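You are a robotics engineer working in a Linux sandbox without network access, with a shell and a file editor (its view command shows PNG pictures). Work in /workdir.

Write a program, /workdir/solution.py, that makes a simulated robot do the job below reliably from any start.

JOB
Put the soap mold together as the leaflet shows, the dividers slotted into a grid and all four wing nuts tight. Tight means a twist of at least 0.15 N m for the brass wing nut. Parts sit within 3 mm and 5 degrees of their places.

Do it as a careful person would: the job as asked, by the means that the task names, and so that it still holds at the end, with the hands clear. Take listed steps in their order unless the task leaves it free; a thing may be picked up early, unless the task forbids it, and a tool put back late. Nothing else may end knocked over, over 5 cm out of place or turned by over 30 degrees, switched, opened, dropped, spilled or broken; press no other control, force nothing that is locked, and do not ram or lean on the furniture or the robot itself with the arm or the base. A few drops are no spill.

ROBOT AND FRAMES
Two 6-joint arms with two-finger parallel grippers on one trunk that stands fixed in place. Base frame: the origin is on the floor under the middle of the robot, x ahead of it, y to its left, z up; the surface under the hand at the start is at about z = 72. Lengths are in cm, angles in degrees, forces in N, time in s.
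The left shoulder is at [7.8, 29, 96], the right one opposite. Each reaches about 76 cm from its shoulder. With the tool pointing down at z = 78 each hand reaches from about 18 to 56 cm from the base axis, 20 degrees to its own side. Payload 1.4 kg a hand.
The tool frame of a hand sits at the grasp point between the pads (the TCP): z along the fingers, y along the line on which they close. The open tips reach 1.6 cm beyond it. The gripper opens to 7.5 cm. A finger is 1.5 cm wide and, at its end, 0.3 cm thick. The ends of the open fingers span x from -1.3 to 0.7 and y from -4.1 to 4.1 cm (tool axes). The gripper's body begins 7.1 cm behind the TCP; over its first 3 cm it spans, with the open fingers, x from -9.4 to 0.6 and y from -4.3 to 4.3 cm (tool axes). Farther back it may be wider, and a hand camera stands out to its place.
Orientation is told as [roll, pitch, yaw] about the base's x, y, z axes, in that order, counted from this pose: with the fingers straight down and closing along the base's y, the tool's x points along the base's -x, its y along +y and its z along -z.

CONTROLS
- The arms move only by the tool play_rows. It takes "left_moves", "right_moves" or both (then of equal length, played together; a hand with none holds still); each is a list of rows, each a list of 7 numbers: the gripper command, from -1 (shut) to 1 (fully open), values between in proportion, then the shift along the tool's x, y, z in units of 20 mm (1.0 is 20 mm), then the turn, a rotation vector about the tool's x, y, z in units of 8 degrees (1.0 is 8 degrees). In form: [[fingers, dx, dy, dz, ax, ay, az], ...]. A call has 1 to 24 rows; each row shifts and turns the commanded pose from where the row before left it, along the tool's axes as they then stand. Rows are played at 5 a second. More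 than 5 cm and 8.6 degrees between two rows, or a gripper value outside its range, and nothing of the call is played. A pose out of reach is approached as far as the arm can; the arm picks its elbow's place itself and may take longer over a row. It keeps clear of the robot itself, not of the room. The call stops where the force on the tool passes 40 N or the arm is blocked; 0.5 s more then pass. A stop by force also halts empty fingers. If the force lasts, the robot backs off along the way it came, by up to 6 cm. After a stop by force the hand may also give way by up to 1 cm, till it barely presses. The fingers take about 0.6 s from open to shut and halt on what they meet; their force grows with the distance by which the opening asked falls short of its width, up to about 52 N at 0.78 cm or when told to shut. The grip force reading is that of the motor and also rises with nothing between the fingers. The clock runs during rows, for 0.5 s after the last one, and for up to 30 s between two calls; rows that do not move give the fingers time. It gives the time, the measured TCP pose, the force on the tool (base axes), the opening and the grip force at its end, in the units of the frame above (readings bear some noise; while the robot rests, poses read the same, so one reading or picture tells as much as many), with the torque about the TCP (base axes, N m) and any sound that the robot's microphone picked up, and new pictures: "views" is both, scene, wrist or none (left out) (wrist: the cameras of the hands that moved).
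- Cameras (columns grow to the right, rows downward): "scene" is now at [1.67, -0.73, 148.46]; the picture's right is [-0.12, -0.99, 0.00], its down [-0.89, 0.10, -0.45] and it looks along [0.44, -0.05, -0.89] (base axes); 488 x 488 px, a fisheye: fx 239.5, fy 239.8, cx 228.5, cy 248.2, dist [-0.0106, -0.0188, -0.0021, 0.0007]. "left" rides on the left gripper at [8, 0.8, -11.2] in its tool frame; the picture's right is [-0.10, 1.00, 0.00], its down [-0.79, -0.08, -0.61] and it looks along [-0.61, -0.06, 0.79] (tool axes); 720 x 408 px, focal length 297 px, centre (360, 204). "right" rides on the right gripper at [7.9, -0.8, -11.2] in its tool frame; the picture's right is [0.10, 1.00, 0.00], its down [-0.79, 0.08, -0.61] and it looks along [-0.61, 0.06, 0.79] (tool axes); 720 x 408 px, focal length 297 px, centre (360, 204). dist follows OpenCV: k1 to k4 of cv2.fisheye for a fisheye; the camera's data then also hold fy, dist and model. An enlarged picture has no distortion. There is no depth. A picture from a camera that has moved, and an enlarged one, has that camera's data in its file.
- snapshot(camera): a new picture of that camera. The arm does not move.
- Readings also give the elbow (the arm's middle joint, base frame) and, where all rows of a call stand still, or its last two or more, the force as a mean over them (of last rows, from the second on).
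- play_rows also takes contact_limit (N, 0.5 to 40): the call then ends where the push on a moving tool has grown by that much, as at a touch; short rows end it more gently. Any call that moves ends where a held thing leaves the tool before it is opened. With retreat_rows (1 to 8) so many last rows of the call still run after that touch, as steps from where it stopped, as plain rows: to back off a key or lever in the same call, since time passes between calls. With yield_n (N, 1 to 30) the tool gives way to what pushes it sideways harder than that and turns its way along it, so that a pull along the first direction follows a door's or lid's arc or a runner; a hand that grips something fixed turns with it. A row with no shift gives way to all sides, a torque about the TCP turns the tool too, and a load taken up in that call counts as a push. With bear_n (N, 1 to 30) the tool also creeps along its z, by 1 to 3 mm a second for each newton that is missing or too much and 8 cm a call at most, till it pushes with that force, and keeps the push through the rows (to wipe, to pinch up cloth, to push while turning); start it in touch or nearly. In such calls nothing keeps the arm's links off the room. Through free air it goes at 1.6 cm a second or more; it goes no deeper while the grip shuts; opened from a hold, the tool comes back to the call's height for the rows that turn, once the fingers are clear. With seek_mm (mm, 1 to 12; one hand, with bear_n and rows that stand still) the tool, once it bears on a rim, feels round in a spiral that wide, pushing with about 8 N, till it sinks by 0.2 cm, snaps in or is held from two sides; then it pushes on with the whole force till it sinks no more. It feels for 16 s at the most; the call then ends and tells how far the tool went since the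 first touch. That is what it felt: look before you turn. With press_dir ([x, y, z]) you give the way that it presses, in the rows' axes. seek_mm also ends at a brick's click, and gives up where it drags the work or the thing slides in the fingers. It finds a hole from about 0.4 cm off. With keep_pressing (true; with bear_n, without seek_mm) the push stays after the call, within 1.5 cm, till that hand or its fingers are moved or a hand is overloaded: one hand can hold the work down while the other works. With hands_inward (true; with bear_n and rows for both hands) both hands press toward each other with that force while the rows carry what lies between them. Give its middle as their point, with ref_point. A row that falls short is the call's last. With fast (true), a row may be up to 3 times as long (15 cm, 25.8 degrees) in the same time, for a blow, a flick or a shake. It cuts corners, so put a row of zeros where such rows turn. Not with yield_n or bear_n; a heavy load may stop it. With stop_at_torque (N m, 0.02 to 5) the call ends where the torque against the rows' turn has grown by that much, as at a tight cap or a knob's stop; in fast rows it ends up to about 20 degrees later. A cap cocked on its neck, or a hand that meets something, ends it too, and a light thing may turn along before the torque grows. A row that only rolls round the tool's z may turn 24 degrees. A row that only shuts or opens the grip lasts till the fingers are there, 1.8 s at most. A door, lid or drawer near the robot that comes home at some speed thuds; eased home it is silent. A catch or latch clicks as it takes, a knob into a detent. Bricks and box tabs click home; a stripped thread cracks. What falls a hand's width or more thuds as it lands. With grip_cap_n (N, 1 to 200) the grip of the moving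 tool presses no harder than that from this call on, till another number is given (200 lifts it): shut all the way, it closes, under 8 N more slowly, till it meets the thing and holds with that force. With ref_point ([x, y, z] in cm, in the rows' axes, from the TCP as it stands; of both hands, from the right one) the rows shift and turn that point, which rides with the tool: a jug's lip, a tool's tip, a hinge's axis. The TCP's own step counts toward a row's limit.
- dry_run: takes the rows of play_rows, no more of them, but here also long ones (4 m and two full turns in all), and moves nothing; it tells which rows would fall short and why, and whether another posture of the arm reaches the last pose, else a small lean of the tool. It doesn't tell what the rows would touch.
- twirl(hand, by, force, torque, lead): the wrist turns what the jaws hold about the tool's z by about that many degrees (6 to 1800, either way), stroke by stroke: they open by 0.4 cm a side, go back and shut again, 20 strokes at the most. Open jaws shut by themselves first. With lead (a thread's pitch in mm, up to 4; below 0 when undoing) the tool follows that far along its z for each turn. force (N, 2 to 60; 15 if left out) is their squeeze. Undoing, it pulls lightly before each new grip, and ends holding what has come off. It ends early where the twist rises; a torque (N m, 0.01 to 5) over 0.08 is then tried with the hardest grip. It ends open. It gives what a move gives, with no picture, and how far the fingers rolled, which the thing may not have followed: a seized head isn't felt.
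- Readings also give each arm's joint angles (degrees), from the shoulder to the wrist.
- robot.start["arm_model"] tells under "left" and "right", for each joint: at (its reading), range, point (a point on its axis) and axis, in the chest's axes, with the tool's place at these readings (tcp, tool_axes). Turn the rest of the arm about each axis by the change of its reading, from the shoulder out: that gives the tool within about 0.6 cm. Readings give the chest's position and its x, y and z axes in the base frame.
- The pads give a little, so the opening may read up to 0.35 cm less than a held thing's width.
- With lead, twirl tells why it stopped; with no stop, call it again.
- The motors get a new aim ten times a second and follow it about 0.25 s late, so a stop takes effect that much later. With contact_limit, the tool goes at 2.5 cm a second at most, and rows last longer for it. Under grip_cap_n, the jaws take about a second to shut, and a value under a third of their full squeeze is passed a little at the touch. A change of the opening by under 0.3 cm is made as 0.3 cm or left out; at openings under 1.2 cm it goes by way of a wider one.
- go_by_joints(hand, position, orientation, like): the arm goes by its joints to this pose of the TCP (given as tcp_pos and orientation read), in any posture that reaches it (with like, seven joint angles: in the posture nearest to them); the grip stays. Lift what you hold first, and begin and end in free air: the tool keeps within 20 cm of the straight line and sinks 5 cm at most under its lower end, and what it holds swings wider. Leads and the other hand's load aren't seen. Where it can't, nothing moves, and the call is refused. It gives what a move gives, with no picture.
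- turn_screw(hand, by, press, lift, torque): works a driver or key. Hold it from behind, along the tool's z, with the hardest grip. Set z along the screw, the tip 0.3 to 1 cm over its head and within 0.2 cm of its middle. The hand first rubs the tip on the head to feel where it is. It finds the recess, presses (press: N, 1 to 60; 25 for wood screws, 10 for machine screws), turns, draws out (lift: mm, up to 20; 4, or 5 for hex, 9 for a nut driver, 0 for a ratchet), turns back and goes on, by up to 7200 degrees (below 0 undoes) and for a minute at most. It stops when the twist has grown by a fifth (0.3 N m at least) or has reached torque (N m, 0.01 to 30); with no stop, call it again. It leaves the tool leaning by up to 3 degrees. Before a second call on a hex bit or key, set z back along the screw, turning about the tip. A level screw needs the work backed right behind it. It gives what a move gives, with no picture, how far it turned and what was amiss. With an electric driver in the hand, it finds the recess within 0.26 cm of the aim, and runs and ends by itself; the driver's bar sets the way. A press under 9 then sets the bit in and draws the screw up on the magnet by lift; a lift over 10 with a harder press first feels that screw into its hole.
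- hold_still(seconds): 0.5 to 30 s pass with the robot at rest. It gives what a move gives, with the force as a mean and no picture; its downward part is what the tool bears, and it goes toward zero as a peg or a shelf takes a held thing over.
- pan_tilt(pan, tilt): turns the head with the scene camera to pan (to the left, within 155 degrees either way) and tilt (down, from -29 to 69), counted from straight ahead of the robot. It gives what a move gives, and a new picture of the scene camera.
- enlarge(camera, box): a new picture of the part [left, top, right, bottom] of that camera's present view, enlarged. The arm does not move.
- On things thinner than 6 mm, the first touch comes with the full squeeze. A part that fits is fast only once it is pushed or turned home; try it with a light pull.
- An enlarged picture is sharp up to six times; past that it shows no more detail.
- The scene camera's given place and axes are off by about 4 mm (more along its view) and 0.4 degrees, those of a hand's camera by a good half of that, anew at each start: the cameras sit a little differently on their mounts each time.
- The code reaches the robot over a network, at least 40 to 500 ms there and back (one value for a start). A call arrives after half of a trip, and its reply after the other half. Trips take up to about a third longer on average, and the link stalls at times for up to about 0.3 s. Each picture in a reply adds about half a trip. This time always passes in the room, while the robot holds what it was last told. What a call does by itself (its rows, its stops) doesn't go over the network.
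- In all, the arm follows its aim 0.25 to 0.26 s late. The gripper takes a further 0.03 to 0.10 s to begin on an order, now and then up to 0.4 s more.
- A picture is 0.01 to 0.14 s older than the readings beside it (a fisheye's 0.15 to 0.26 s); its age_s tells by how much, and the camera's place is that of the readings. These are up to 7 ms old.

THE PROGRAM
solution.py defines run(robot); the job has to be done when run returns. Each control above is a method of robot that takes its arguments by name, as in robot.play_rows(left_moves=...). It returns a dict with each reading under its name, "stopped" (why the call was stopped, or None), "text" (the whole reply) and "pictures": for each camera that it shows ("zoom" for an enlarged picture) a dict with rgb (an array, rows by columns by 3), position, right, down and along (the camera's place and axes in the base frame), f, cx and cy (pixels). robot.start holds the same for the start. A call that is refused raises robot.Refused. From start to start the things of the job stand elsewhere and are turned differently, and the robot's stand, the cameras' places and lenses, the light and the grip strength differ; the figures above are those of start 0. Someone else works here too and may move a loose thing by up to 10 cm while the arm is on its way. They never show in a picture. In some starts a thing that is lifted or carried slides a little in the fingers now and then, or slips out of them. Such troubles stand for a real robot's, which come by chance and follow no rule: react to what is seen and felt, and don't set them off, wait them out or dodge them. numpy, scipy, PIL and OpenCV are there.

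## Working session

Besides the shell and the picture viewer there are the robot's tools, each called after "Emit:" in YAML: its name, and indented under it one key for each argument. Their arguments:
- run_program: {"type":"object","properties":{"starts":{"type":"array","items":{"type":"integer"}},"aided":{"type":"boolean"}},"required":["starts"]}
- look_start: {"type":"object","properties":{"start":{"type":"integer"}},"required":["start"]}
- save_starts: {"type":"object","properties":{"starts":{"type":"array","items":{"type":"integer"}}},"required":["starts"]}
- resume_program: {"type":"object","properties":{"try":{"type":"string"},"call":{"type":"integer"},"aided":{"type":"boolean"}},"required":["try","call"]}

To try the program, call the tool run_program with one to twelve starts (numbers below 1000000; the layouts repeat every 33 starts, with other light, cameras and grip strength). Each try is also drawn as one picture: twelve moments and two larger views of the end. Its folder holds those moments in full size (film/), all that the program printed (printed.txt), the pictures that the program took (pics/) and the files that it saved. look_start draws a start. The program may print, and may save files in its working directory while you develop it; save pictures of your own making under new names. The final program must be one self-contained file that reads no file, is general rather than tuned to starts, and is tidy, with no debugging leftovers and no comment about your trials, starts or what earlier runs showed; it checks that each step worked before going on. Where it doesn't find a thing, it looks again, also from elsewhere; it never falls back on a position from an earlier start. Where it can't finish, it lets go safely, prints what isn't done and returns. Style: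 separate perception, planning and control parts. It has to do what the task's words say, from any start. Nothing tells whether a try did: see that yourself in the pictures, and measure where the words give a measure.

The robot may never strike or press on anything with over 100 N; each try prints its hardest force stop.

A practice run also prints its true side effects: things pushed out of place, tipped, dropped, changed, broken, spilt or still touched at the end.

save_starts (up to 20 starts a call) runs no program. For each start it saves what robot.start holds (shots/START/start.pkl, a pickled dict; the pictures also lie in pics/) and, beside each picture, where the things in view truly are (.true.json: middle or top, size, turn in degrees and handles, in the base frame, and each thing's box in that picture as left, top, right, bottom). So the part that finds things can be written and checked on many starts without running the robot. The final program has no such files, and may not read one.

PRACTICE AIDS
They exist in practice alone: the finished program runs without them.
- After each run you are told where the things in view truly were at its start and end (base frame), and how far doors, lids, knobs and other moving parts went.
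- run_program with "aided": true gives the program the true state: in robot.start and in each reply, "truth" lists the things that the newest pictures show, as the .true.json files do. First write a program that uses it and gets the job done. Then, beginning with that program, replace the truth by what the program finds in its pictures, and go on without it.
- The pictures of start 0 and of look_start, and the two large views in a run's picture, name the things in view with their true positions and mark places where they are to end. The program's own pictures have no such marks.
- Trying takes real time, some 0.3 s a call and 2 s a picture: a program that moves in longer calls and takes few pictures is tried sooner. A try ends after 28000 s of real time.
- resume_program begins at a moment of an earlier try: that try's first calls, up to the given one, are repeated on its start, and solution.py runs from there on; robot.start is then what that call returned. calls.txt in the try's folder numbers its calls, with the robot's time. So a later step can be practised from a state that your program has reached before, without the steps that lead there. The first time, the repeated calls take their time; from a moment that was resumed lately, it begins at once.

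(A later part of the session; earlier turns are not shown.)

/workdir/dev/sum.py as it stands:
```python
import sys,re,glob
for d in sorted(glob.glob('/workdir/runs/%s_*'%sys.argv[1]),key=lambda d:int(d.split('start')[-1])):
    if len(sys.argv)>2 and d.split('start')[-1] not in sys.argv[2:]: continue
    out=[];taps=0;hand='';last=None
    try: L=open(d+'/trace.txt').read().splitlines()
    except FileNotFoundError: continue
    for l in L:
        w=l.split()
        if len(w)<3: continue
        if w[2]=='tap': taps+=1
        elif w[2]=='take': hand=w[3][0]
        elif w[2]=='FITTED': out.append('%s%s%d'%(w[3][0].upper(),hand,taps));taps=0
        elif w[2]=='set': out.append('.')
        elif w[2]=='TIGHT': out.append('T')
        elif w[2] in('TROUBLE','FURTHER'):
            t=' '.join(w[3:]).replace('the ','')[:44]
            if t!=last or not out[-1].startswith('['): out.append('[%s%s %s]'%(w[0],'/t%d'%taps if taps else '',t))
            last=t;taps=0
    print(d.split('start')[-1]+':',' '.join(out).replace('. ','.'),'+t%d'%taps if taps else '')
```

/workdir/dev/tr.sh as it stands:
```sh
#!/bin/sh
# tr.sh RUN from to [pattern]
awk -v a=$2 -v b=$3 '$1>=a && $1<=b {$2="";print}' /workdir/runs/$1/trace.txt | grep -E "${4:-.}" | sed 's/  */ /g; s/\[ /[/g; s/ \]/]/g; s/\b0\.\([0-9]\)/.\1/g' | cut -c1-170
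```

Emit:
run_program:
  starts: [144,66,67,68,69,71,72,73,107,108,109,110]
  aided: true

```text
start 144: the program ran to its end; ended at 1986 s after 991 calls; force stops 0; side effects: none; picture: runs/053_start144/film.png
truly, at the start (base frame, cm): long mold wall middle [52.7, 27.9, 74.5], turned -6.0 degrees; short mold wall middle [55.5, -23.6, 74.5], turned -96.0 degrees; dark clamp bar middle [30.9, -31.9, 72.6], turned 100.0 degrees; long mold wall middle [53.0, 33.6, 74.5], turned 0.0 degrees; short mold wall middle [69.9, -20.4, 74.5], turned 14.0 degrees; dark clamp bar middle [48.2, 51.4, 72.6], turned -180.0 degrees; long white divider middle [46.5, 45.1, 75.0], turned 2.0 degrees; long white divider middle [46.7, 40.9, 75.0], turned 2.0 degrees; short green divider middle [44.1, -13.7, 75.0], turned 5.0 degrees; short green divider middle [44.4, -17.8, 75.0], turned 5.0 degrees; short green divider middle [44.8, -22.0, 75.0], turned 5.0 degrees; short green divider middle [45.1, -26.2, 75.0], turned 5.0 degrees; brass wing nut middle [35.4, 27.9, 72.7], turned -26.0 degrees; brass wing nut middle [37.6, 0.2, 72.7], turned -15.0 degrees; brass wing nut middle [68.3, 8.6, 72.7], turned -94.0 degrees; brass wing nut middle [28.9, -18.5, 72.7], turned 130.0 degrees
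truly, at the end (base frame, cm): long mold wall middle [43.3, 7.4, 76.9], turned -92.0 degrees; dark clamp bar middle [34.5, -3.6, 80.0], turned -2.0 degrees; long mold wall middle [26.6, 7.9, 76.9], turned 88.0 degrees; short mold wall middle [35.2, 19.0, 76.9], turned -2.0 degrees; dark clamp bar middle [35.2, 18.9, 80.0], turned 178.0 degrees; long white divider middle [37.3, 7.5, 76.6], turned -91.0 degrees; long white divider middle [32.4, 7.6, 76.6], turned -91.0 degrees; short green divider middle [35.0, 14.0, 76.6], turned -1.0 degrees; short green divider middle [34.9, 9.7, 76.6], turned -1.0 degrees; short green divider middle [34.9, 5.3, 76.6], turned -2.0 degrees; short green divider middle [34.8, 1.1, 76.6], turned -1.0 degrees; brass wing nut middle [26.7, 19.2, 81.5], turned 58.0 degrees; narrow divider holder middle [46.6, 42.9, 73.0], turned -88.0 degrees
Setback at 1529 s: the nut is not where it was.
The mold is together and all four wing nuts are tight.
wall 2703 s, cpu 242 s, 992 calls

start 66: the program ran to its end; ended at 2070 s after 1048 calls; force stops 0; side effects: none; picture: runs/053_start66/film.png
truly, at the start (base frame, cm): long mold wall middle [49.6, 15.8, 74.5], turned 1.0 degrees; short mold wall middle [59.3, -30.0, 74.5], turned -83.0 degrees; dark clamp bar middle [38.5, -48.8, 72.6], turned -29.0 degrees; long mold wall middle [59.3, 23.2, 74.5], turned -4.0 degrees; short mold wall middle [68.0, -28.6, 74.5], turned -96.0 degrees; dark clamp bar middle [56.3, 46.7, 72.6], turned 139.0 degrees; long white divider middle [49.4, 33.7, 75.0], turned 2.0 degrees; long white divider middle [49.5, 29.5, 75.0], turned 2.0 degrees; short green divider middle [45.6, -20.9, 75.0], turned 5.0 degrees; short green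 divider middle [46.0, -25.1, 75.0], turned 5.0 degrees; short green divider middle [46.4, -29.3, 75.0], turned 5.0 degrees; short green divider middle [46.8, -33.5, 75.0], turned 5.0 degrees; brass wing nut middle [40.3, -7.5, 72.7], turned 163.0 degrees; brass wing nut middle [35.6, -20.3, 72.7], turned -95.0 degrees; brass wing nut middle [36.9, 5.0, 72.7], turned 28.0 degrees; brass wing nut middle [39.4, -38.6, 72.7], turned 1.0 degrees
truly, at the end (base frame, cm): long mold wall middle [42.5, -2.4, 76.9], turned -91.0 degrees; short mold wall middle [33.9, -13.5, 76.9], turned 179.0 degrees; dark clamp bar middle [34.0, -13.5, 80.0], turned -1.0 degrees; long mold wall middle [25.8, -2.1, 76.9], turned 89.0 degrees; short mold wall middle [34.4, 9.1, 76.9], turned -1.0 degrees; dark clamp bar middle [34.3, 9.0, 80.0], turned 179.0 degrees; long white divider middle [36.6, -2.3, 76.6], turned -91.0 degrees; long white divider middle [31.6, -2.2, 76.6], turned -91.0 degrees; short green divider middle [34.0, -4.4, 76.6], turned -1.0 degrees; short green divider middle [34.3, 4.3, 76.6], turned -1.0 degrees; short green divider middle [34.0, -8.7, 76.6], turned -1.0 degrees; brass wing nut middle [25.4, -13.4, 81.5], turned -77.0 degrees; brass wing nut middle [43.0, 9.0, 81.5], turned 57.0 degrees; turner motor middle [43.0, 74.5, 75.8], turned -90.0 degrees; brown setting egg middle [42.7, 83.0, 75.8], turned -90.0 degrees
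The mold is together and all four wing nuts are tight.
wall 2844 s, cpu 236 s, 1049 calls

start 67: the program ran to its end; ended at 2181 s after 1095 calls; force stops 0; side effects: none; picture: runs/053_start67/film.png
truly, at the start (base frame, cm): long mold wall middle [53.5, 7.7, 74.5], turned -5.0 degrees; short mold wall middle [76.3, -38.8, 74.5], turned -8.0 degrees; dark clamp bar middle [36.0, -35.4, 72.6], turned 92.0 degrees; long mold wall middle [60.6, 14.7, 74.5], turned -1.0 degrees; short mold wall middle [44.5, -53.0, 74.5], turned 7.0 degrees; dark clamp bar middle [46.7, 36.2, 72.6], turned -172.0 degrees; long white divider middle [55.6, 28.8, 75.0], turned 1.0 degrees; long white divider middle [55.7, 24.6, 75.0], turned 1.0 degrees; short green divider middle [49.4, -32.6, 75.0], turned 8.0 degrees; short green divider middle [50.0, -36.8, 75.0], turned 8.0 degrees; short green divider middle [50.5, -40.9, 75.0], turned 8.0 degrees; short green divider middle [51.1, -45.1, 75.0], turned 8.0 degrees; brass wing nut middle [32.4, -17.0, 72.7], turned -30.0 degrees; brass wing nut middle [39.6, -6.0, 72.7], turned 84.0 degrees; brass wing nut middle [31.1, -27.2, 72.7], turned 130.0 degrees; brass wing nut middle [35.4, 6.6, 72.7], turned -177.0 degrees
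truly, at the end (base frame, cm): long mold wall middle [27.6, -3.2, 76.9], turned 86.0 degrees; short mold wall middle [35.1, -15.1, 76.9], turned 176.0 degrees; dark clamp bar middle [35.1, -15.0, 80.0], turned 176.0 degrees; long mold wall middle [44.3, -4.3, 76.9], turned -94.0 degrees; dark clamp bar middle [36.7, 7.5, 80.0], turned 176.0 degrees; long white divider middle [38.4, -4.0, 76.6], turned -94.0 degrees; long white divider middle [33.5, -3.7, 76.6], turned -94.0 degrees; short green divider middle [36.1, -1.7, 76.6], turned -4.0 degrees; short green divider middle [35.8, -6.0, 76.6], turned -4.0 degrees; short green divider middle [35.5, -10.3, 76.6], turned -4.0 degrees; short green divider middle [36.4, 2.6, 76.6], turned -4.0 degrees; brass wing nut middle [45.3, 6.9, 81.5], turned 29.0 degrees; brass wing nut middle [43.7, -15.6, 81.5], turned -100.0 degrees; brass wing nut middle [26.6, -14.4, 81.5], turned -76.0 degrees; brass wing nut middle [28.2, 8.2, 81.5], turned -163.0 degrees; turner motor middle [43.0, 64.5, 75.8], turned -90.0 degrees
Setback at 278 s: the long wall has slipped out of the fingers.
The mold is together and all four wing nuts are tight.
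wall 3024 s, cpu 248 s, 1096 calls

start 68: the program ran to its end; ended at 2001 s after 994 calls; force stops 0; side effects: none; picture: runs/053_start68/film.png
truly, at the start (base frame, cm): long mold wall middle [55.7, 19.3, 74.5], turned -2.0 degrees; short mold wall middle [73.7, -5.5, 74.5], turned 84.0 degrees; dark clamp bar middle [54.8, -47.6, 72.6], turned 151.0 degrees; long mold wall middle [58.0, 23.6, 74.5], turned 0.0 degrees; short mold wall middle [68.4, -31.7, 74.5], turned 120.0 degrees; dark clamp bar middle [60.2, 47.8, 72.6], turned -178.0 degrees; long white divider middle [55.5, 37.1, 75.0], turned -11.0 degrees; long white divider middle [54.6, 32.9, 75.0], turned -11.0 degrees; short green divider middle [52.3, -25.1, 75.0], turned 5.0 degrees; short green divider middle [52.7, -29.2, 75.0], turned 5.0 degrees; short green divider middle [53.1, -33.4, 75.0], turned 5.0 degrees; short green divider middle [53.5, -37.6, 75.0], turned 5.0 degrees; brass wing nut middle [45.6, -5.5, 72.7], turned 34.0 degrees; brass wing nut middle [42.6, 3.4, 72.7], turned 51.0 degrees; brass wing nut middle [41.4, -21.7, 72.7], turned 36.0 degrees; brass wing nut middle [35.9, -0.4, 72.7], turned 128.0 degrees
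truly, at the end (base frame, cm): long mold wall middle [44.3, -1.1, 76.9], turned -91.0 degrees; short mold wall middle [36.1, 10.4, 76.9], turned -1.0 degrees; dark clamp bar middle [35.8, -12.2, 80.0], turned 179.0 degrees; long mold wall middle [27.7, -0.7, 76.9], turned 89.0 degrees; short mold wall middle [35.8, -12.2, 76.9], turned 179.0 degrees; dark clamp bar middle [36.2, 10.3, 80.0], turned 179.0 degrees; long white divider middle [38.4, -1.0, 76.6], turned -91.0 degrees; long white divider middle [33.5, -1.0, 76.6], turned -91.0 degrees; short green divider middle [36.0, 1.1, 76.6], turned -1.0 degrees; short green divider middle [35.9, -3.2, 76.6], turned 0.0 degrees; short green divider middle [35.8, -7.4, 76.6], turned -1.0 degrees; short green divider middle [36.1, 5.5, 76.6], turned -1.0 degrees; brass wing nut middle [44.4, -12.4, 81.5], turned 81.0 degrees; brass wing nut middle [27.7, 10.6, 81.5], turned -134.0 degrees; turner motor middle [48.0, 74.5, 75.8], turned -90.0 degrees
The mold is together and all four wing nuts are tight.
wall 2790 s, cpu 221 s, 995 calls

start 69: the program ran to its end; ended at 2117 s after 1093 calls; force stops 0; side effects: none; picture: runs/053_start69/film.png
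truly, at the start (base frame, cm): long mold wall middle [57.0, 18.9, 74.5], turned -2.0 degrees; short mold wall middle [36.7, 1.9, 74.5], turned 102.0 degrees; dark clamp bar middle [56.9, -49.1, 72.6], turned -5.0 degrees; long mold wall middle [47.3, 24.4, 74.5], turned 3.0 degrees; short mold wall middle [61.6, -32.1, 74.5], turned 83.0 degrees; dark clamp bar middle [39.0, 43.7, 72.6], turned 129.0 degrees; long white divider middle [59.4, 37.1, 75.0], turned 7.0 degrees; long white divider middle [59.9, 33.0, 75.0], turned 7.0 degrees; short green divider middle [47.3, -22.6, 75.0], turned -9.0 degrees; short green divider middle [46.7, -26.7, 75.0], turned -9.0 degrees; short green divider middle [46.0, -30.9, 75.0], turned -9.0 degrees; short green divider middle [45.3, -35.0, 75.0], turned -9.0 degrees; brass wing nut middle [34.1, -10.3, 72.7], turned -91.0 degrees; brass wing nut middle [29.1, -14.4, 72.7], turned -142.0 degrees; brass wing nut middle [31.2, 3.2, 72.7], turned -98.0 degrees; brass wing nut middle [53.4, -42.5, 72.7], turned -15.0 degrees
truly, at the end (base frame, cm): long mold wall middle [44.2, 1.8, 76.9], turned -92.0 degrees; dark clamp bar middle [35.6, -9.2, 80.0], turned -2.0 degrees; long mold wall middle [27.6, 2.2, 76.9], turned 88.0 degrees; short mold wall middle [35.5, -9.3, 76.9], turned 178.0 degrees; dark clamp bar middle [36.2, 13.3, 80.0], turned 178.0 degrees; long white divider middle [38.3, 1.8, 76.6], turned -92.0 degrees; long white divider middle [33.4, 2.0, 76.6], turned -92.0 degrees; short green divider middle [35.7, -4.5, 76.6], turned -2.0 degrees; short green divider middle [36.0, 8.4, 76.6], turned -2.0 degrees; short green divider middle [35.8, -0.2, 76.6], turned -2.0 degrees; short green divider middle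 [36.0, 4.1, 76.6], turned -2.0 degrees; brass wing nut middle [27.0, -9.0, 81.5], turned -86.0 degrees; turner motor middle [43.0, 74.5, 75.8], turned -90.0 degrees
Setback at 976 s: the nut did not come to sit well in the fingers.
Setback at 1915 s: the fingers did not close well on the nut in the mold.
The mold is together and all four wing nuts are tight.
wall 2879 s, cpu 296 s, 1094 calls

start 71: the program ran to its end; ended at 1936 s after 1024 calls; force stops 0; side effects: none; picture: runs/053_start71/film.png
truly, at the start (base frame, cm): long mold wall middle [54.8, 10.9, 74.5], turned 1.0 degrees; short mold wall middle [54.3, -34.6, 74.5], turned -90.0 degrees; dark clamp bar middle [46.8, -53.9, 72.6], turned -17.0 degrees; long mold wall middle [52.9, 16.3, 74.5], turned -1.0 degrees; short mold wall middle [70.5, -36.5, 74.5], turned -49.0 degrees; dark clamp bar middle [45.9, 37.8, 72.6], turned 8.0 degrees; long white divider middle [44.8, 27.7, 75.0], turned -14.0 degrees; long white divider middle [43.8, 23.7, 75.0], turned -14.0 degrees; short green divider middle [42.6, -27.2, 75.0], turned 6.0 degrees; short green divider middle [43.0, -31.4, 75.0], turned 6.0 degrees; short green divider middle [43.4, -35.5, 75.0], turned 6.0 degrees; short green divider middle [43.9, -39.7, 75.0], turned 6.0 degrees; brass wing nut middle [39.9, -4.4, 72.7], turned -94.0 degrees; brass wing nut middle [23.8, 3.8, 72.7], turned -141.0 degrees; brass wing nut middle [29.2, 0.7, 72.7], turned 54.0 degrees; brass wing nut middle [34.0, -20.3, 72.7], turned -30.0 degrees
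truly, at the end (base frame, cm): long mold wall middle [45.7, -7.3, 76.9], turned -92.0 degrees; short mold wall middle [37.0, -18.4, 76.9], turned 178.0 degrees; dark clamp bar middle [36.9, -18.3, 80.0], turned -2.0 degrees; long mold wall middle [29.0, -6.8, 76.9], turned 88.0 degrees; dark clamp bar middle [37.8, 4.3, 80.0], turned -2.0 degrees; long white divider middle [39.9, -7.2, 76.6], turned -92.0 degrees; long white divider middle [34.9, -7.1, 76.6], turned -92.0 degrees; short green divider middle [37.6, -0.6, 76.6], turned -2.0 degrees; short green divider middle [37.4, -4.9, 76.6], turned -1.0 degrees; short green divider middle [37.3, -9.3, 76.6], turned -1.0 degrees; short green divider middle [37.1, -13.6, 76.6], turned -2.0 degrees; brass wing nut middle [45.6, -18.6, 81.5], turned -100.0 degrees; brass wing nut middle [29.1, 4.6, 81.5], turned -150.0 degrees; brass wing nut middle [46.3, 4.0, 81.5], turned 18.0 degrees; turner motor middle [43.0, 69.5, 75.8], turned -90.0 degrees; brown setting egg middle [42.7, 78.0, 75.8], turned -90.0 degrees
The mold is together and all four wing nuts are tight.
wall 2692 s, cpu 235 s, 1025 calls

start 72: the program ran to its end; ended at 1954 s after 1028 calls; force stops 0; side effects: none; picture: runs/053_start72/film.png
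truly, at the start (base frame, cm): long mold wall middle [34.0, -0.6, 74.5], turned 65.0 degrees; short mold wall middle [64.5, -34.0, 74.5], turned -109.0 degrees; dark clamp bar middle [57.2, -58.7, 72.6], turned -167.0 degrees; long mold wall middle [48.2, 17.8, 74.5], turned -3.0 degrees; short mold wall middle [76.7, -42.1, 74.5], turned -109.0 degrees; dark clamp bar middle [55.8, 43.9, 72.6], turned -40.0 degrees; long white divider middle [51.2, 28.4, 75.0], turned 5.0 degrees; long white divider middle [51.6, 24.2, 75.0], turned 5.0 degrees; short green divider middle [44.4, -29.8, 75.0], turned 1.0 degrees; short green divider middle [44.5, -34.0, 75.0], turned 1.0 degrees; short green divider middle [44.6, -38.2, 75.0], turned 1.0 degrees; short green divider middle [44.7, -42.4, 75.0], turned 1.0 degrees; brass wing nut middle [46.3, 4.4, 72.7], turned 107.0 degrees; brass wing nut middle [46.3, -17.1, 72.7], turned -59.0 degrees; brass wing nut middle [46.7, 12.5, 72.7], turned -1.0 degrees; brass wing nut middle [40.2, -20.9, 72.7], turned -122.0 degrees
truly, at the end (base frame, cm): long mold wall middle [30.9, 0.5, 76.9], turned 88.0 degrees; short mold wall middle [38.8, -11.2, 76.9], turned 178.0 degrees; dark clamp bar middle [38.8, -11.2, 80.0], turned 178.0 degrees; long mold wall middle [47.6, -0.2, 76.9], turned -92.0 degrees; short mold wall middle [39.7, 11.4, 76.9], turned -2.0 degrees; dark clamp bar middle [39.7, 11.3, 80.0], turned -2.0 degrees; long white divider middle [41.8, 0.0, 76.6], turned -92.0 degrees; long white divider middle [36.8, 0.1, 76.6], turned -92.0 degrees; short green divider middle [39.5, 6.5, 76.6], turned -2.0 degrees; short green divider middle [39.3, 2.2, 76.6], turned -2.0 degrees; short green divider middle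 [39.2, -2.1, 76.6], turned -2.0 degrees; short green divider middle [39.0, -6.5, 76.6], turned -2.0 degrees; brass wing nut middle [48.3, 11.1, 81.5], turned 47.0 degrees; brass wing nut middle [30.2, -10.8, 81.5], turned -75.0 degrees; turner motor middle [48.0, 69.5, 75.8], turned -90.0 degrees; wide divider holder middle [44.6, -36.2, 73.0], turned -89.0 degrees
Setback at 1240 s: the nut is not where it was.
The mold is together and all four wing nuts are tight.
wall 2721 s, cpu 246 s, 1029 calls

start 73: the program ran to its end; ended at 2067 s after 1007 calls; force stops 0; side effects: none; picture: runs/053_start73/film.png
truly, at the start (base frame, cm): long mold wall middle [54.3, 12.9, 74.5], turned 6.0 degrees; short mold wall middle [61.0, -35.8, 74.5], turned -109.0 degrees; dark clamp bar middle [47.4, -53.3, 72.6], turned 33.0 degrees; long mold wall middle [55.2, 18.6, 74.5], turned 3.0 degrees; short mold wall middle [70.3, -32.6, 74.5], turned -92.0 degrees; dark clamp bar middle [64.7, 43.6, 72.6], turned -142.0 degrees; long white divider middle [54.5, 29.9, 75.0], turned 2.0 degrees; long white divider middle [54.6, 25.7, 75.0], turned 2.0 degrees; short green divider middle [44.5, -28.3, 75.0], turned 3.0 degrees; short green divider middle [44.7, -32.5, 75.0], turned 3.0 degrees; short green divider middle [44.9, -36.7, 75.0], turned 3.0 degrees; short green divider middle [45.1, -40.9, 75.0], turned 3.0 degrees; brass wing nut middle [32.4, 5.6, 72.7], turned 128.0 degrees; brass wing nut middle [36.9, -1.7, 72.7], turned -93.0 degrees; brass wing nut middle [39.3, 4.5, 72.7], turned 54.0 degrees; brass wing nut middle [44.0, 6.0, 72.7], turned 102.0 degrees
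truly, at the end (base frame, cm): long mold wall middle [26.9, -5.4, 76.9], turned 90.0 degrees; short mold wall middle [35.2, -16.7, 76.9], turned -180.0 degrees; dark clamp bar middle [35.3, -16.7, 80.0], turned 0.0 degrees; long mold wall middle [43.6, -5.3, 76.9], turned -90.0 degrees; short mold wall middle [35.2, 6.0, 76.9], turned 0.0 degrees; dark clamp bar middle [35.3, 5.9, 80.0], turned 180.0 degrees; long white divider middle [37.7, -5.5, 76.6], turned -90.0 degrees; long white divider middle [32.8, -5.5, 76.6], turned -90.0 degrees; short green divider middle [35.2, 1.0, 76.6], turned 0.0 degrees; short green divider middle [35.2, -3.3, 76.6], turned 0.0 degrees; short green divider middle [35.2, -7.6, 76.6], turned 0.0 degrees; short green divider middle [35.2, -12.0, 76.6], turned 0.0 degrees; brass wing nut middle [26.6, 5.9, 81.5], turned -162.0 degrees; brass wing nut middle [43.8, -16.6, 81.5], turned -97.0 degrees; brass wing nut middle [43.8, 6.0, 81.5], turned -131.0 degrees; brass wing nut middle [26.6, -16.7, 81.5], turned 98.0 degrees
Setback at 158 s: the nut has slipped out of the fingers.
The mold is together and all four wing nuts are tight.
wall 2804 s, cpu 253 s, 1008 calls

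start 107: the program ran to its end; ended at 2024 s after 1082 calls; force stops 0; side effects: none; picture: runs/053_start107/film.png
truly, at the start (base frame, cm): long mold wall middle [53.0, 9.8, 74.5], turned -2.0 degrees; short mold wall middle [57.9, -37.4, 74.5], turned -89.0 degrees; dark clamp bar middle [68.2, -54.2, 72.6], turned -18.0 degrees; long mold wall middle [57.8, 14.3, 74.5], turned -180.0 degrees; short mold wall middle [67.7, -40.7, 74.5], turned 43.0 degrees; dark clamp bar middle [56.9, 34.7, 72.6], turned 32.0 degrees; long white divider middle [43.9, 24.4, 75.0], turned -3.0 degrees; long white divider middle [43.6, 20.2, 75.0], turned -3.0 degrees; short green divider middle [47.9, -32.3, 75.0], turned -2.0 degrees; short green divider middle [47.8, -36.5, 75.0], turned -2.0 degrees; short green divider middle [47.6, -40.7, 75.0], turned -2.0 degrees; short green divider middle [47.5, -44.9, 75.0], turned -2.0 degrees; brass wing nut middle [33.8, -16.0, 72.7], turned 92.0 degrees; brass wing nut middle [35.1, -5.9, 72.7], turned -14.0 degrees; brass wing nut middle [40.5, -19.3, 72.7], turned -131.0 degrees; narrow divider holder middle [43.8, 22.3, 73.0], turned -93.0 degrees
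truly, at the end (base frame, cm): long mold wall middle [43.9, -7.9, 76.9], turned -92.0 degrees; short mold wall middle [35.2, -19.0, 76.9], turned 178.0 degrees; dark clamp bar middle [35.2, -19.0, 80.0], turned -2.0 degrees; long mold wall middle [27.2, -7.3, 76.9], turned 88.0 degrees; dark clamp bar middle [35.9, 3.6, 80.0], turned -2.0 degrees; long white divider middle [33.2, -7.7, 76.6], turned -92.0 degrees; long white divider middle [38.1, -7.8, 76.6], turned -92.0 degrees; short green divider middle [35.9, -1.3, 76.6], turned -2.0 degrees; short green divider middle [35.7, -5.6, 76.6], turned -2.0 degrees; short green divider middle [35.6, -10.0, 76.6], turned -2.0 degrees; short green divider middle [35.5, -14.2, 76.6], turned -2.0 degrees; brass wing nut middle [44.6, 3.3, 81.5], turned 35.0 degrees; brass wing nut middle [26.6, -18.6, 81.5], turned 80.0 degrees; turner motor middle [43.0, 64.5, 75.8], turned -90.0 degrees; brown setting egg middle [42.7, 73.0, 75.8], turned -90.0 degrees; white setting egg middle [42.7, 80.5, 75.8], turned -90.0 degrees
The mold is together and all four wing nuts are tight.
wall 2883 s, cpu 243 s, 1083 calls

start 108: the program ran to its end; ended at 2355 s after 1315 calls; force stops 0; side effects: none; picture: runs/053_start108/film.png
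truly, at the start (base frame, cm): long mold wall middle [56.5, 22.2, 74.5], turned -5.0 degrees; short mold wall middle [59.1, -27.2, 74.5], turned 73.0 degrees; dark clamp bar middle [46.6, -38.5, 72.6], turned 179.0 degrees; long mold wall middle [60.5, 28.0, 74.5], turned -1.0 degrees; short mold wall middle [67.5, -24.3, 74.5], turned 82.0 degrees; dark clamp bar middle [67.6, 52.2, 72.6], turned -53.0 degrees; long white divider middle [52.3, 39.3, 75.0], turned 0.0 degrees; long white divider middle [52.3, 35.1, 75.0], turned 0.0 degrees; short green divider middle [45.6, -19.7, 75.0], turned 1.0 degrees; short green divider middle [45.7, -23.9, 75.0], turned 1.0 degrees; short green divider middle [45.7, -28.1, 75.0], turned 1.0 degrees; short green divider middle [45.8, -32.3, 75.0], turned 1.0 degrees; brass wing nut middle [38.6, -2.8, 72.7], turned -36.0 degrees; brass wing nut middle [26.1, -7.3, 72.7], turned 179.0 degrees; brass wing nut middle [30.3, 6.5, 72.7], turned 132.0 degrees; brass wing nut middle [39.1, 9.9, 72.7], turned -68.0 degrees
truly, at the end (base frame, cm): long mold wall middle [26.3, 0.2, 76.9], turned 92.0 degrees; short mold wall middle [35.1, -10.8, 76.9], turned -178.0 degrees; dark clamp bar middle [35.1, -10.7, 80.0], turned -177.0 degrees; long mold wall middle [42.9, 0.9, 76.9], turned -88.0 degrees; dark clamp bar middle [34.1, 11.9, 80.0], turned 2.0 degrees; long white divider middle [37.0, 0.6, 76.6], turned -87.0 degrees; long white divider middle [32.1, 0.4, 76.6], turned -87.0 degrees; short green divider middle [34.2, 6.9, 76.6], turned 3.0 degrees; short green divider middle [34.4, 2.6, 76.6], turned 3.0 degrees; short green divider middle [34.7, -1.7, 76.6], turned 2.0 degrees; short green divider middle [34.9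, -5.9, 76.6], turned 2.0 degrees; brass wing nut middle [26.5, -11.1, 81.5], turned -70.0 degrees; brass wing nut middle [42.8, 12.2, 81.5], turned 38.0 degrees; turner motor middle [43.0, 79.5, 75.8], turned -90.0 degrees
Setback at 828 s: the bar does not go into its seat.
Setback at 952 s: the bar does not go into its seat.
Setback at 1091 s: the bar does not go into its seat.
The mold is together and all four wing nuts are tight.
wall 3237 s, cpu 290 s, 1316 calls

start 109: the program ran to its end; ended at 2526 s after 1111 calls; force stops 0; side effects: none; picture: runs/053_start109/film.png
truly, at the start (base frame, cm): long mold wall middle [33.0, -0.2, 74.5], turned -93.0 degrees; short mold wall middle [60.2, -47.9, 74.5], turned 6.0 degrees; dark clamp bar middle [45.9, -54.2, 72.6], turned -12.0 degrees; long mold wall middle [46.9, 18.4, 74.5], turned -5.0 degrees; short mold wall middle [73.9, -37.8, 74.5], turned 136.0 degrees; dark clamp bar middle [42.3, 39.3, 72.6], turned 179.0 degrees; long white divider middle [47.8, 30.9, 75.0], turned 2.0 degrees; long white divider middle [47.9, 26.7, 75.0], turned 2.0 degrees; short green divider middle [47.6, -27.7, 75.0], turned -9.0 degrees; short green divider middle [46.9, -31.9, 75.0], turned -9.0 degrees; short green divider middle [46.2, -36.0, 75.0], turned -9.0 degrees; short green divider middle [45.5, -40.2, 75.0], turned -9.0 degrees; brass wing nut middle [69.3, -13.5, 72.7], turned -15.0 degrees; brass wing nut middle [38.1, -9.7, 72.7], turned 102.0 degrees; brass wing nut middle [42.3, 12.5, 72.7], turned -179.0 degrees; wide divider holder middle [46.5, -34.0, 73.0], turned -99.0 degrees
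truly, at the end (base frame, cm): long mold wall middle [25.9, -1.2, 76.9], turned 90.0 degrees; short mold wall middle [34.2, -12.6, 76.9], turned 180.0 degrees; dark clamp bar middle [34.1, -12.6, 80.0], turned 0.0 degrees; long mold wall middle [42.6, -1.3, 76.9], turned -90.0 degrees; short mold wall middle [34.4, 10.1, 76.9], turned 0.0 degrees; dark clamp bar middle [34.3, 9.9, 80.0], turned 180.0 degrees; long white divider middle [36.8, -1.2, 76.6], turned -91.0 degrees; long white divider middle [31.9, -1.2, 76.6], turned -90.0 degrees; short green divider middle [34.4, 5.3, 76.6], turned 0.0 degrees; short green divider middle [34.3, 1.0, 76.6], turned 0.0 degrees; short green divider middle [34.3, -3.3, 76.6], turned 0.0 degrees; short green divider middle [34.2, -7.7, 76.6], turned 0.0 degrees; brass wing nut middle [25.6, -12.6, 81.5], turned 100.0 degrees; brass wing nut middle [42.9, 10.0, 81.5], turned -120.0 degrees; turner motor middle [43.0, 69.5, 75.8], turned -90.0 degrees; brown setting egg middle [42.7, 78.0, 75.8], turned -90.0 degrees
Setback at 347 s: the short wall faces the wrong way.
Setback at 379 s: the short wall faces the wrong way.
Setback at 512 s: the short wall has slipped out of the fingers.
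Setback at 2043 s: the nut did not come to sit well in the fingers.
The mold is together and all four wing nuts are tight.
wall 3222 s, cpu 246 s, 1112 calls

start 110: the program ran to its end; ended at 32 s after 21 calls; force stops 0; side effects: none; picture: runs/053_start110/film.png
truly, at the start (base frame, cm): long mold wall middle [52.9, 22.5, 74.5], turned 174.0 degrees; short mold wall middle [65.6, -32.4, 74.5], turned -130.0 degrees; dark clamp bar middle [47.8, -43.3, 72.6], turned -11.0 degrees; long mold wall middle [55.5, 28.9, 74.5], turned -4.0 degrees; short mold wall middle [33.2, -28.0, 74.5], turned -111.0 degrees; dark clamp bar middle [39.0, 49.6, 72.6], turned 35.0 degrees; long white divider middle [52.0, 39.1, 75.0], turned 0.0 degrees; long white divider middle [52.0, 34.9, 75.0], turned 0.0 degrees; short green divider middle [46.5, -19.4, 75.0], turned 2.0 degrees; short green divider middle [46.7, -23.6, 75.0], turned 2.0 degrees; short green divider middle [46.8, -27.8, 75.0], turned 2.0 degrees; short green divider middle [46.9, -32.0, 75.0], turned 2.0 degrees; brass wing nut middle [32.7, -9.4, 72.7], turned 80.0 degrees; brass wing nut middle [29.8, 21.9, 72.7], turned 73.0 degrees; brass wing nut middle [24.6, -10.3, 72.7], turned -3.0 degrees; brass wing nut middle [29.1, 5.6, 72.7], turned -150.0 degrees
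truly, at the end (base frame, cm): long mold wall middle [52.9, 22.5, 74.5], turned 174.0 degrees; short mold wall middle [65.6, -32.4, 74.5], turned -130.0 degrees; dark clamp bar middle [47.8, -43.3, 72.6], turned -11.0 degrees; long mold wall middle [55.5, 28.9, 74.5], turned -4.0 degrees; short mold wall middle [33.2, -28.0, 74.5], turned -111.0 degrees; dark clamp bar middle [39.0, 49.6, 72.6], turned 35.0 degrees; long white divider middle [52.0, 39.1, 75.0], turned 0.0 degrees; long white divider middle [52.0, 34.9, 75.0], turned 0.0 degrees; short green divider middle [46.5, -19.4, 75.0], turned 2.0 degrees; short green divider middle [46.7, -23.6, 75.0], turned 2.0 degrees; short green divider middle [46.8, -27.8, 75.0], turned 2.0 degrees; short green divider middle [46.9, -32.0, 75.0], turned 2.0 degrees; brass wing nut middle [32.7, -9.4, 72.7], turned 80.0 degrees; brass wing nut middle [29.8, 21.9, 72.7], turned 73.0 degrees; brass wing nut middle [24.6, -10.3, 72.7], turned -3.0 degrees; brass wing nut middle [29.1, 5.6, 72.7], turned -150.0 degrees
Not done, because the left camera does not make out the kit. Still to fit: all parts; nuts not tight: 4.
wall 31 s, cpu 2 s, 22 calls
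```

```bash
cd /workdir; python3 dev/sum.py 053; cat dev/src/g_calib.py; sh dev/tr.sh 053_start110 0 99; cat runs/053_start110/calls.txt | tr '\n' ';'; ls runs/053_start110/pics | tr '\n' ' '
```

```text
66: ...Ll3 .Ll2 .Sr2 .Sl1 Wl8 Wl1 Gr2 Gr2 Gr2 Gr2 Br1 Bl8 Nl2 T Nr2 T Nr1 T ....Nr6 T T T T 
67: ....[123 long wall has slipped out of fingers] Ll1 Ll1 Sr19 .Sl4 Wl12 Wl42 Gr2 Gr2 Gr2 Gr2 Br14 Bl9 Nr8 T Nl2 T Nl1 T .Nr1 T T T T 
68: ...Ll1 .Lr1 .Sr2 .Sl1 Wl2 Wl1 Gr2 Gr2 Gr2 Gr2 Br2 Bl2 Nr2 T Nl1 T Nl9 T .Nr3 T T T T 
69: ....Ll1 .Lr3 Sl1 Sr3 Wl1 Wl1 Gr2 Gr2 Gr3 Gr2 Bl2 Br1 Nr2 T [498 nut did not come to sit well in fingers] ..Nl1 T Nr2 T ...Nr4 [991 fingers did not close well on nut in mold] T T T T 
71: ....Ll2 .Ll3 Sr28 .Sr1 Wl1 Wl3 Gr2 Gr2 Gr3 Gr2 Bl2 Br4 Nr1 T Nl3 T Nl1 T ..Nr6 T T T T 
72: ....Lr4 Ll3 Sr2 .Sl4 Wl3 Wl1 Gr3 Gr2 Gr2 Gr2 Bl8 Br5 Nr1 T Nl8 T [650 nut is not where it was] ..Nr5 T .Nl6 T T T T 
73: ..[67 nut has slipped out of fingers] ..Ll1 .Ll2 Sr1 .Sr2 Wl1 Wl1 Gr2 Gr2 Gr2 Gr2 Br1 Bl1 Nr2 T Nl1 T .Nl1 T ..Nr3 T T T T 
107: ...Ll1 Ll1 Sr3 .Sl2 Wl2 Wl1 Gr2 Gr2 Gr2 Gr2 Bl2 .Br1 Nr13 T .Nl30 T Nr38 T .Nr1 T T T T 
108: ....Ll1 .Ll1 Sr3 .Sl1 Wl1 Wl1 Gr2 Gr2 Gr2 Gr2 Br13 .[465/t47 bar does not go into its seat] .[615/t47 bar does not go into its seat] Bl19 Nl1 T Nr1 T Nr1 T .....Nr1 T T T T 
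109: ...Ll1 Ll6 [137 short wall faces wrong way] .Sr3 .[208 short wall has slipped out of fingers] Sl1 Wl1 Wl3 Gr2 Gr2 Gr2 Gr2 Br2 Bl1 Nr2 T .Nl17 T .Nr1 T [890 nut did not come to sit well in fingers] .Nr6 T T T T 
110:  
144: .Ll1 .Ll3 Sr1 .Sl1 Wl2 Wl1 Gr2 Gr2 Gr2 Gr2 Br2 Bl8 Nr1 T .Nl11 T .Nl2 T [762 nut is not where it was] ..Nl1 T T T T 
# ======================================================================================
# Calibration: what the cameras tell about the arms
# ======================================================================================

# Postures of the left arm, as joint angles in degrees.
PARKED = (71, 9, 7, -16, 0, -11)
TOUR = [(7, 19, 11, -30, 0, 78), (-4, 15, 24, -67, 0, 60), (12, 12, 24, -36, 0, 0), (10, 50, -38, -18, -31, -43),
        (-14, 48, -33, -10, 0, 0), (-14, 22, 2, -24, 0, -90), (-8, 12, 20, -45, 22, -70), (-28, 16, 14, -30, 0, 9)]
LOOKOUTS = [(12, 12, 24, -36, 0, 0), (40, 25, 0, -25, 0, 0), (-14, 48, -33, -10, 0, 0), (20, 48, -33, -25, 0, 0),
            (-28, 16, 14, -30, 0, 9), (-50, 5, 25, -30, 0, -40)]


def posture(degrees, side):
    return np.multiply(degrees, (side, 1, 1, 1, side, side)) * DEG


def calibrate_mount(arm, views):
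    """Finds the camera's place on the hand from the fingers, which alone stay sharp in the mean picture."""
    sideways = frame((0, 0, 300), turn(Y * np.pi / 2))
    mean = dict(views[0].picture, rgb=np.mean([view.rgb for view in views], 0))
    view = View(mean, sideways @ arm.mount)
    fingers = [Body("finger", sideways @ frame((0, side * arm.width / 2, 0)),
                    finger_shape(side, FINGER, FINGER_SECTIONS[:3])) for side in both(1)]
    match = fit([view], fingers, [Freedom([view], view.eye, spread_of(0.3, 0.2))], searches=2, gap=3.0)
    arm.mount = inverse(sideways) @ view.pose
    return match.quality()


def calibrate(rig, things, head_views):
    """Shows the table to both hand cameras in several postures and fits cameras, things and arm models."""
    sights = {arm: [] for arm in rig.arms}
    for place in TOUR:
        paths = {arm: spaced(arm.side, [arm.joints, posture(place, arm.side)], 3.5)
                 for arm in rig.arms}
        rig.follow({arm: path + path[-1:] for arm, path in paths.items()}, views="wrist")
        for arm in rig.arms:
            sights[arm].append((arm.true_joints, rig.hand_view(arm, rig.reply["pictures"][arm.hand])))
    targets = [body for body in things if body.kind not in ROUGH_KINDS]
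    for arm in rig.arms:
        calibrate_mount(arm, [view for _, view in sights[arm]])
        good = []
        for joints, view in sights[arm]:
            model = ArmModel.learnt(arm.side, [(q, v.pose @ inverse(arm.mount)) for q, v in good]) \
                if good else arm.model
            tool = model.tool(joints)
            view = View(view.picture, tool @ arm.mount, gripper_bodies(tool, arm.width))
            spread = spread_of(0.5, 1.5) if len(good) > 1 else spread_of(0.8, (2.5, 2.5, 4))
            match = fit([view], targets, [Freedom([view], tool[:3, 3], spread)], things, searches=3, gap=8.0)
            if match.quality() > 0.3 and match.support() > 50:
                good.append((joints, view))
        if len(good) < 4:
            raise Trouble(f"the {arm.hand} camera does not make out the kit")
        sights[arm] = good
    hand_views = [view for arm in rig.arms for _, view in sights[arm]]
    for _ in range(2):
        freedoms = [Freedom(head_views, head_views[0].eye, spread_of(0.5, 0.5))] \
            + [Freedom([view], view.eye, spread_of(0.5, 1.0)) for view in hand_views] \
            + [sliding(group, 0.5, 5 if group[0].kind == "nut" else 1) for group in rigid_groups(things)]
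        fit(head_views + hand_views, targets, freedoms, things, searches=0, gap=8.0)
    rig.head_error = head_views[0].pose @ inverse(head_views[0].told)
    rig.tint = rig.tint + tint_of(head_views, things)
    for arm in rig.arms:
        arm.tint = tint_of([view for _, view in sights[arm]], things)
        arm.model = ArmModel.learnt(arm.side, [(q, view.pose @ inverse(arm.mount)) for q, view in sights[arm]])
    return hand_views


1 3.4 s play_rows;2 4.6 s pan_tilt;3 4.8 s enlarge;4 5.0 s enlarge;5 5.1 s enlarge;6 6.6 s pan_tilt;7 6.7 s enlarge;8 6.9 s enlarge;9 7.0 s enlarge;10 8.6 s pan_tilt;11 8.8 s enlarge;12 8.9 s enlarge;13 9.1 s enlarge;14 12.7 s play_rows;15 15.1 s play_rows;16 17.8 s play_rows;17 20.6 s play_rows;18 23.0 s play_rows;19 26.8 s play_rows;20 29.1 s play_rows;21 32.1 s play_rows;000_left.json 000_left.png 000_right.json 000_right.png 000_scene.json 000_scene.png 002_scene.json 002_scene.png 003_zoom.json 003_zoom.png 004_zoom.json 004_zoom.png 005_zoom.json 005_zoom.png 006_scene.json 006_scene.png 007_zoom.json 007_zoom.png 008_zoom.json 008_zoom.png 009_zoom.json 009_zoom.png 010_scene.json 010_scene.png 011_zoom.json 011_zoom.png 012_zoom.json 012_zoom.png 013_zoom.json 013_zoom.png 014_left.json 014_left.png 014_right.json 014_right.png 015_left.json 015_left.png 015_right.json 015_right.png 017_left.json 017_left.png 017_right.json 017_right.png 018_left.json 018_left.png 018_right.json 018_right.png 020_left.json 020_left.png 020_right.json 020_right.png 021_left.json 021_left.png 021_right.json 021_right.png 023_left.json 023_left.png 023_right.json 023_right.png 024_left.json 024_left.png 024_right.json 024_right.png 
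```

```bash
cd /workdir; python3 - <<'E'
import cv2,numpy as np
d='runs/053_start110/pics/'
a=[cv2.resize(cv2.imread(d+x+'.png'),(400,400)) for x in ('003_zoom','004_zoom','005_zoom')]
b=[cv2.resize(cv2.imread(d+x+'.png'),(400,227)) for x in ('014_left','017_left','017_right')]
cv2.imwrite('/tmp/m.png',np.vstack([np.hstack(a),np.hstack(b)]))
E
sed -n '1,135p' dev/src/c_vision.py
```

```text
# ======================================================================================
# Perception: fitting the models' edges to pictures
# ======================================================================================

# A material's look on an upward face: log brightness, log(red / green), log(blue / green).
# The last number is the share of its colour that it keeps in deep shade.
LOOKS = np.array([
    [3.95, -0.28, 0.20, 0.0],   # TABLE
    [4.85, 0.30, -0.48, 0.6],   # PINE
    [4.35, 0.40, -0.50, 0.5],   # OAK
    [3.95, 0.28, -0.38, 0.2],   # RACK
    [3.70, 0.25, -0.12, 0.2],   # DARK
    [4.55, -0.32, -0.24, 0.4],  # GREEN
    [5.25, 0.04, -0.04, 0.0],   # WHITE
    [5.05, 0.05, -0.05, 0.0],   # SHEET
    [4.50, 0.07, -0.08, 0.0],   # LINER
    [4.20, 0.38, -0.58, 0.3],   # BRASS
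    [4.20, 0.10, -0.08, 0.0],   # STEEL
    [3.30, 0.30, -0.30, 0.0],   # HOLE
    [3.60, 0.00, 0.05, 0.0],    # FINGER
    [4.00, 0.00, 0.05, 0.0],    # ROBOT
    [4.30, 0.00, 0.00, 0.0],    # UNKNOWN
])
SIDE_SHADE = 0.35            # how much darker an upright face is
BRIGHTNESS_WEIGHT = 0.5


def colour_miss(looks, expected):
    """How far measured colours are from all that a material can show in light and shade."""
    colour, seen = expected[..., 1:3], looks[..., 1:]
    share = (seen * colour).sum(-1) / ((colour ** 2).sum(-1) + 1e-6)
    return np.linalg.norm(seen - colour * np.clip(share, expected[..., 3], 1.6)[..., None], axis=-1)


def told_pose(picture):
    axes = np.column_stack([picture["right"], picture["down"], picture["along"]])
    return frame(picture["position"], Rotation.from_matrix(axes).as_matrix())


class View:
    """One picture with its camera. The pose's columns are the picture's right, down and along."""

    def __init__(self, picture, pose=None, blockers=(), veils=(), tint=(0, 0, 0)):
        self.picture, self.rgb = picture, picture["rgb"].astype(np.float32)
        self.told = told_pose(picture)
        self.pose = self.told.copy() if pose is None else pose
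        self.f, self.centre = picture["f"], np.array([picture["cx"], picture["cy"]]) - 0.5
        self.size = np.array(self.rgb.shape[1::-1])
        self._blockers = [(b.shape, inverse(self.pose) @ b.pose) for b in blockers]
        self._veils = [(b.shape, inverse(self.pose) @ b.pose) for b in veils]
        logs = np.log(cv2.GaussianBlur(self.rgb, (0, 0), 0.7) + 12)
        self.looks = np.dstack([logs.mean(2), logs[..., 0] - logs[..., 1], logs[..., 2] - logs[..., 1]])
        self.looks -= np.float32(tint)

    @property
    def eye(self):
        return self.pose[:3, 3]

    @property
    def blockers(self):
        """The robot's own parts, which keep their place in the picture."""
        return [Body("robot", self.pose @ pose, shape) for shape, pose in self._blockers]

    @property
    def veils(self):
        """Parts of the robot that are only roughly known: what lies behind them may or may not show."""
        return [Body("robot", self.pose @ pose, shape) for shape, pose in self._veils]

    def project(self, points):
        """Pixels and depths of points."""
        local = (points - self.eye) @ self.pose[:3, :3]
        depth = local[..., 2]
        return self.centre + self.f * local[..., :2] / np.maximum(depth, 1e-3)[..., None], depth

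    def rays(self, pixels):
        """Directions through pixels, scaled to a depth of one."""
        plane = (np.asarray(pixels, float) - self.centre) / self.f
        return np.concatenate([plane, np.ones_like(plane[..., :1])], -1) @ self.pose[:3, :3].T

    def on_level(self, pixels, z):
        rays = self.rays(pixels)
        return self.eye + rays * ((z - self.eye[2]) / rays[..., 2])[..., None]

    def inside(self, pixels, margin=0):
        return ((pixels >= margin) & (pixels <= self.size - 1 - margin)).all(-1)

    def sample(self, image, pixels):
        grid = pixels.reshape(len(pixels), -1, 2).astype(np.float32)
        values = cv2.remap(image, grid, None, cv2.INTER_LINEAR, borderMode=cv2.BORDER_REPLICATE)
        return values.reshape(pixels.shape[:-1] + image.shape[2:])

    def covers(self, corners, pixels):
        """Which pixels lie within the picture of these corners' bounds."""
        spots, depth = self.project(corners)
        if depth.min() < 0.5:
            return np.full(len(pixels), depth.max() > 0.5)
        return ((pixels >= spots.min(0)) & (pixels <= spots.max(0))).all(1)

    def cast(self, pixels, bodies):
        """What each pixel should show: depth, number of the body (-1 for none), material, normal."""
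        rays = self.rays(pixels)
        downward = rays[:, 2] < -0.05
        depth = np.where(downward, (TABLE_Z - self.eye[2]) / np.minimum(rays[:, 2], -0.05), 1e4)
        spot = self.eye + rays * depth[:, None]
        on_table = downward & (spot[:, 0] > 12) & (spot[:, 0] < 90) & (np.abs(spot[:, 1]) < 70)
        material = np.where(on_table, TABLE, UNKNOWN)
        owner, normal = np.full(len(pixels), -1), np.tile(Z, (len(pixels), 1))
        for number, body in enumerate(bodies):
            near = np.nonzero(self.covers(apply(body.pose, body.shape.corners), pixels))[0]
            if not len(near):
                continue
            eye, local = apply(inverse(body.pose), self.eye), rays[near] @ body.pose[:3, :3]
            for solid in body.shape.solids:
                some = np.nonzero(self.covers(apply(body.pose, solid.corners), pixels[near]))[0]
                if not len(some):
                    continue
                rate = local[some] @ solid.planes[:, :3].T
                rate[np.abs(rate) < 1e-9] = 1e-9
                cross = -(solid.planes[:, :3] @ eye + solid.planes[:, 3]) / rate
                entries = np.where(rate < 0, cross, -np.inf)
                entry, leave = entries.max(1), np.where(rate > 0, cross, np.inf).min(1)
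                hit = (entry < leave) & (entry > 0) & (entry < depth[near[some]] - 1e-6)
                index = near[some[hit]]
                depth[index], owner[index], material[index] = entry[hit], number, solid.material
                normal[index] = solid.planes[entries[hit].argmax(1), :3] @ body.pose[:3, :3].T
        return depth, owner, material, normal


def tint_of(views, things):
    """A camera's colour cast, from what its views show of the upward faces of known things."""
    materials, looks = [], []
    for view in views:
        pixels = 3.0 + 6 * np.argwhere(np.ones(view.size // 6))
        _, _, material, normal = view.cast(pixels, things + view.blockers + view.veils)
        materials.append(np.where(normal[:, 2] > 0.9, material, UNKNOWN))
```

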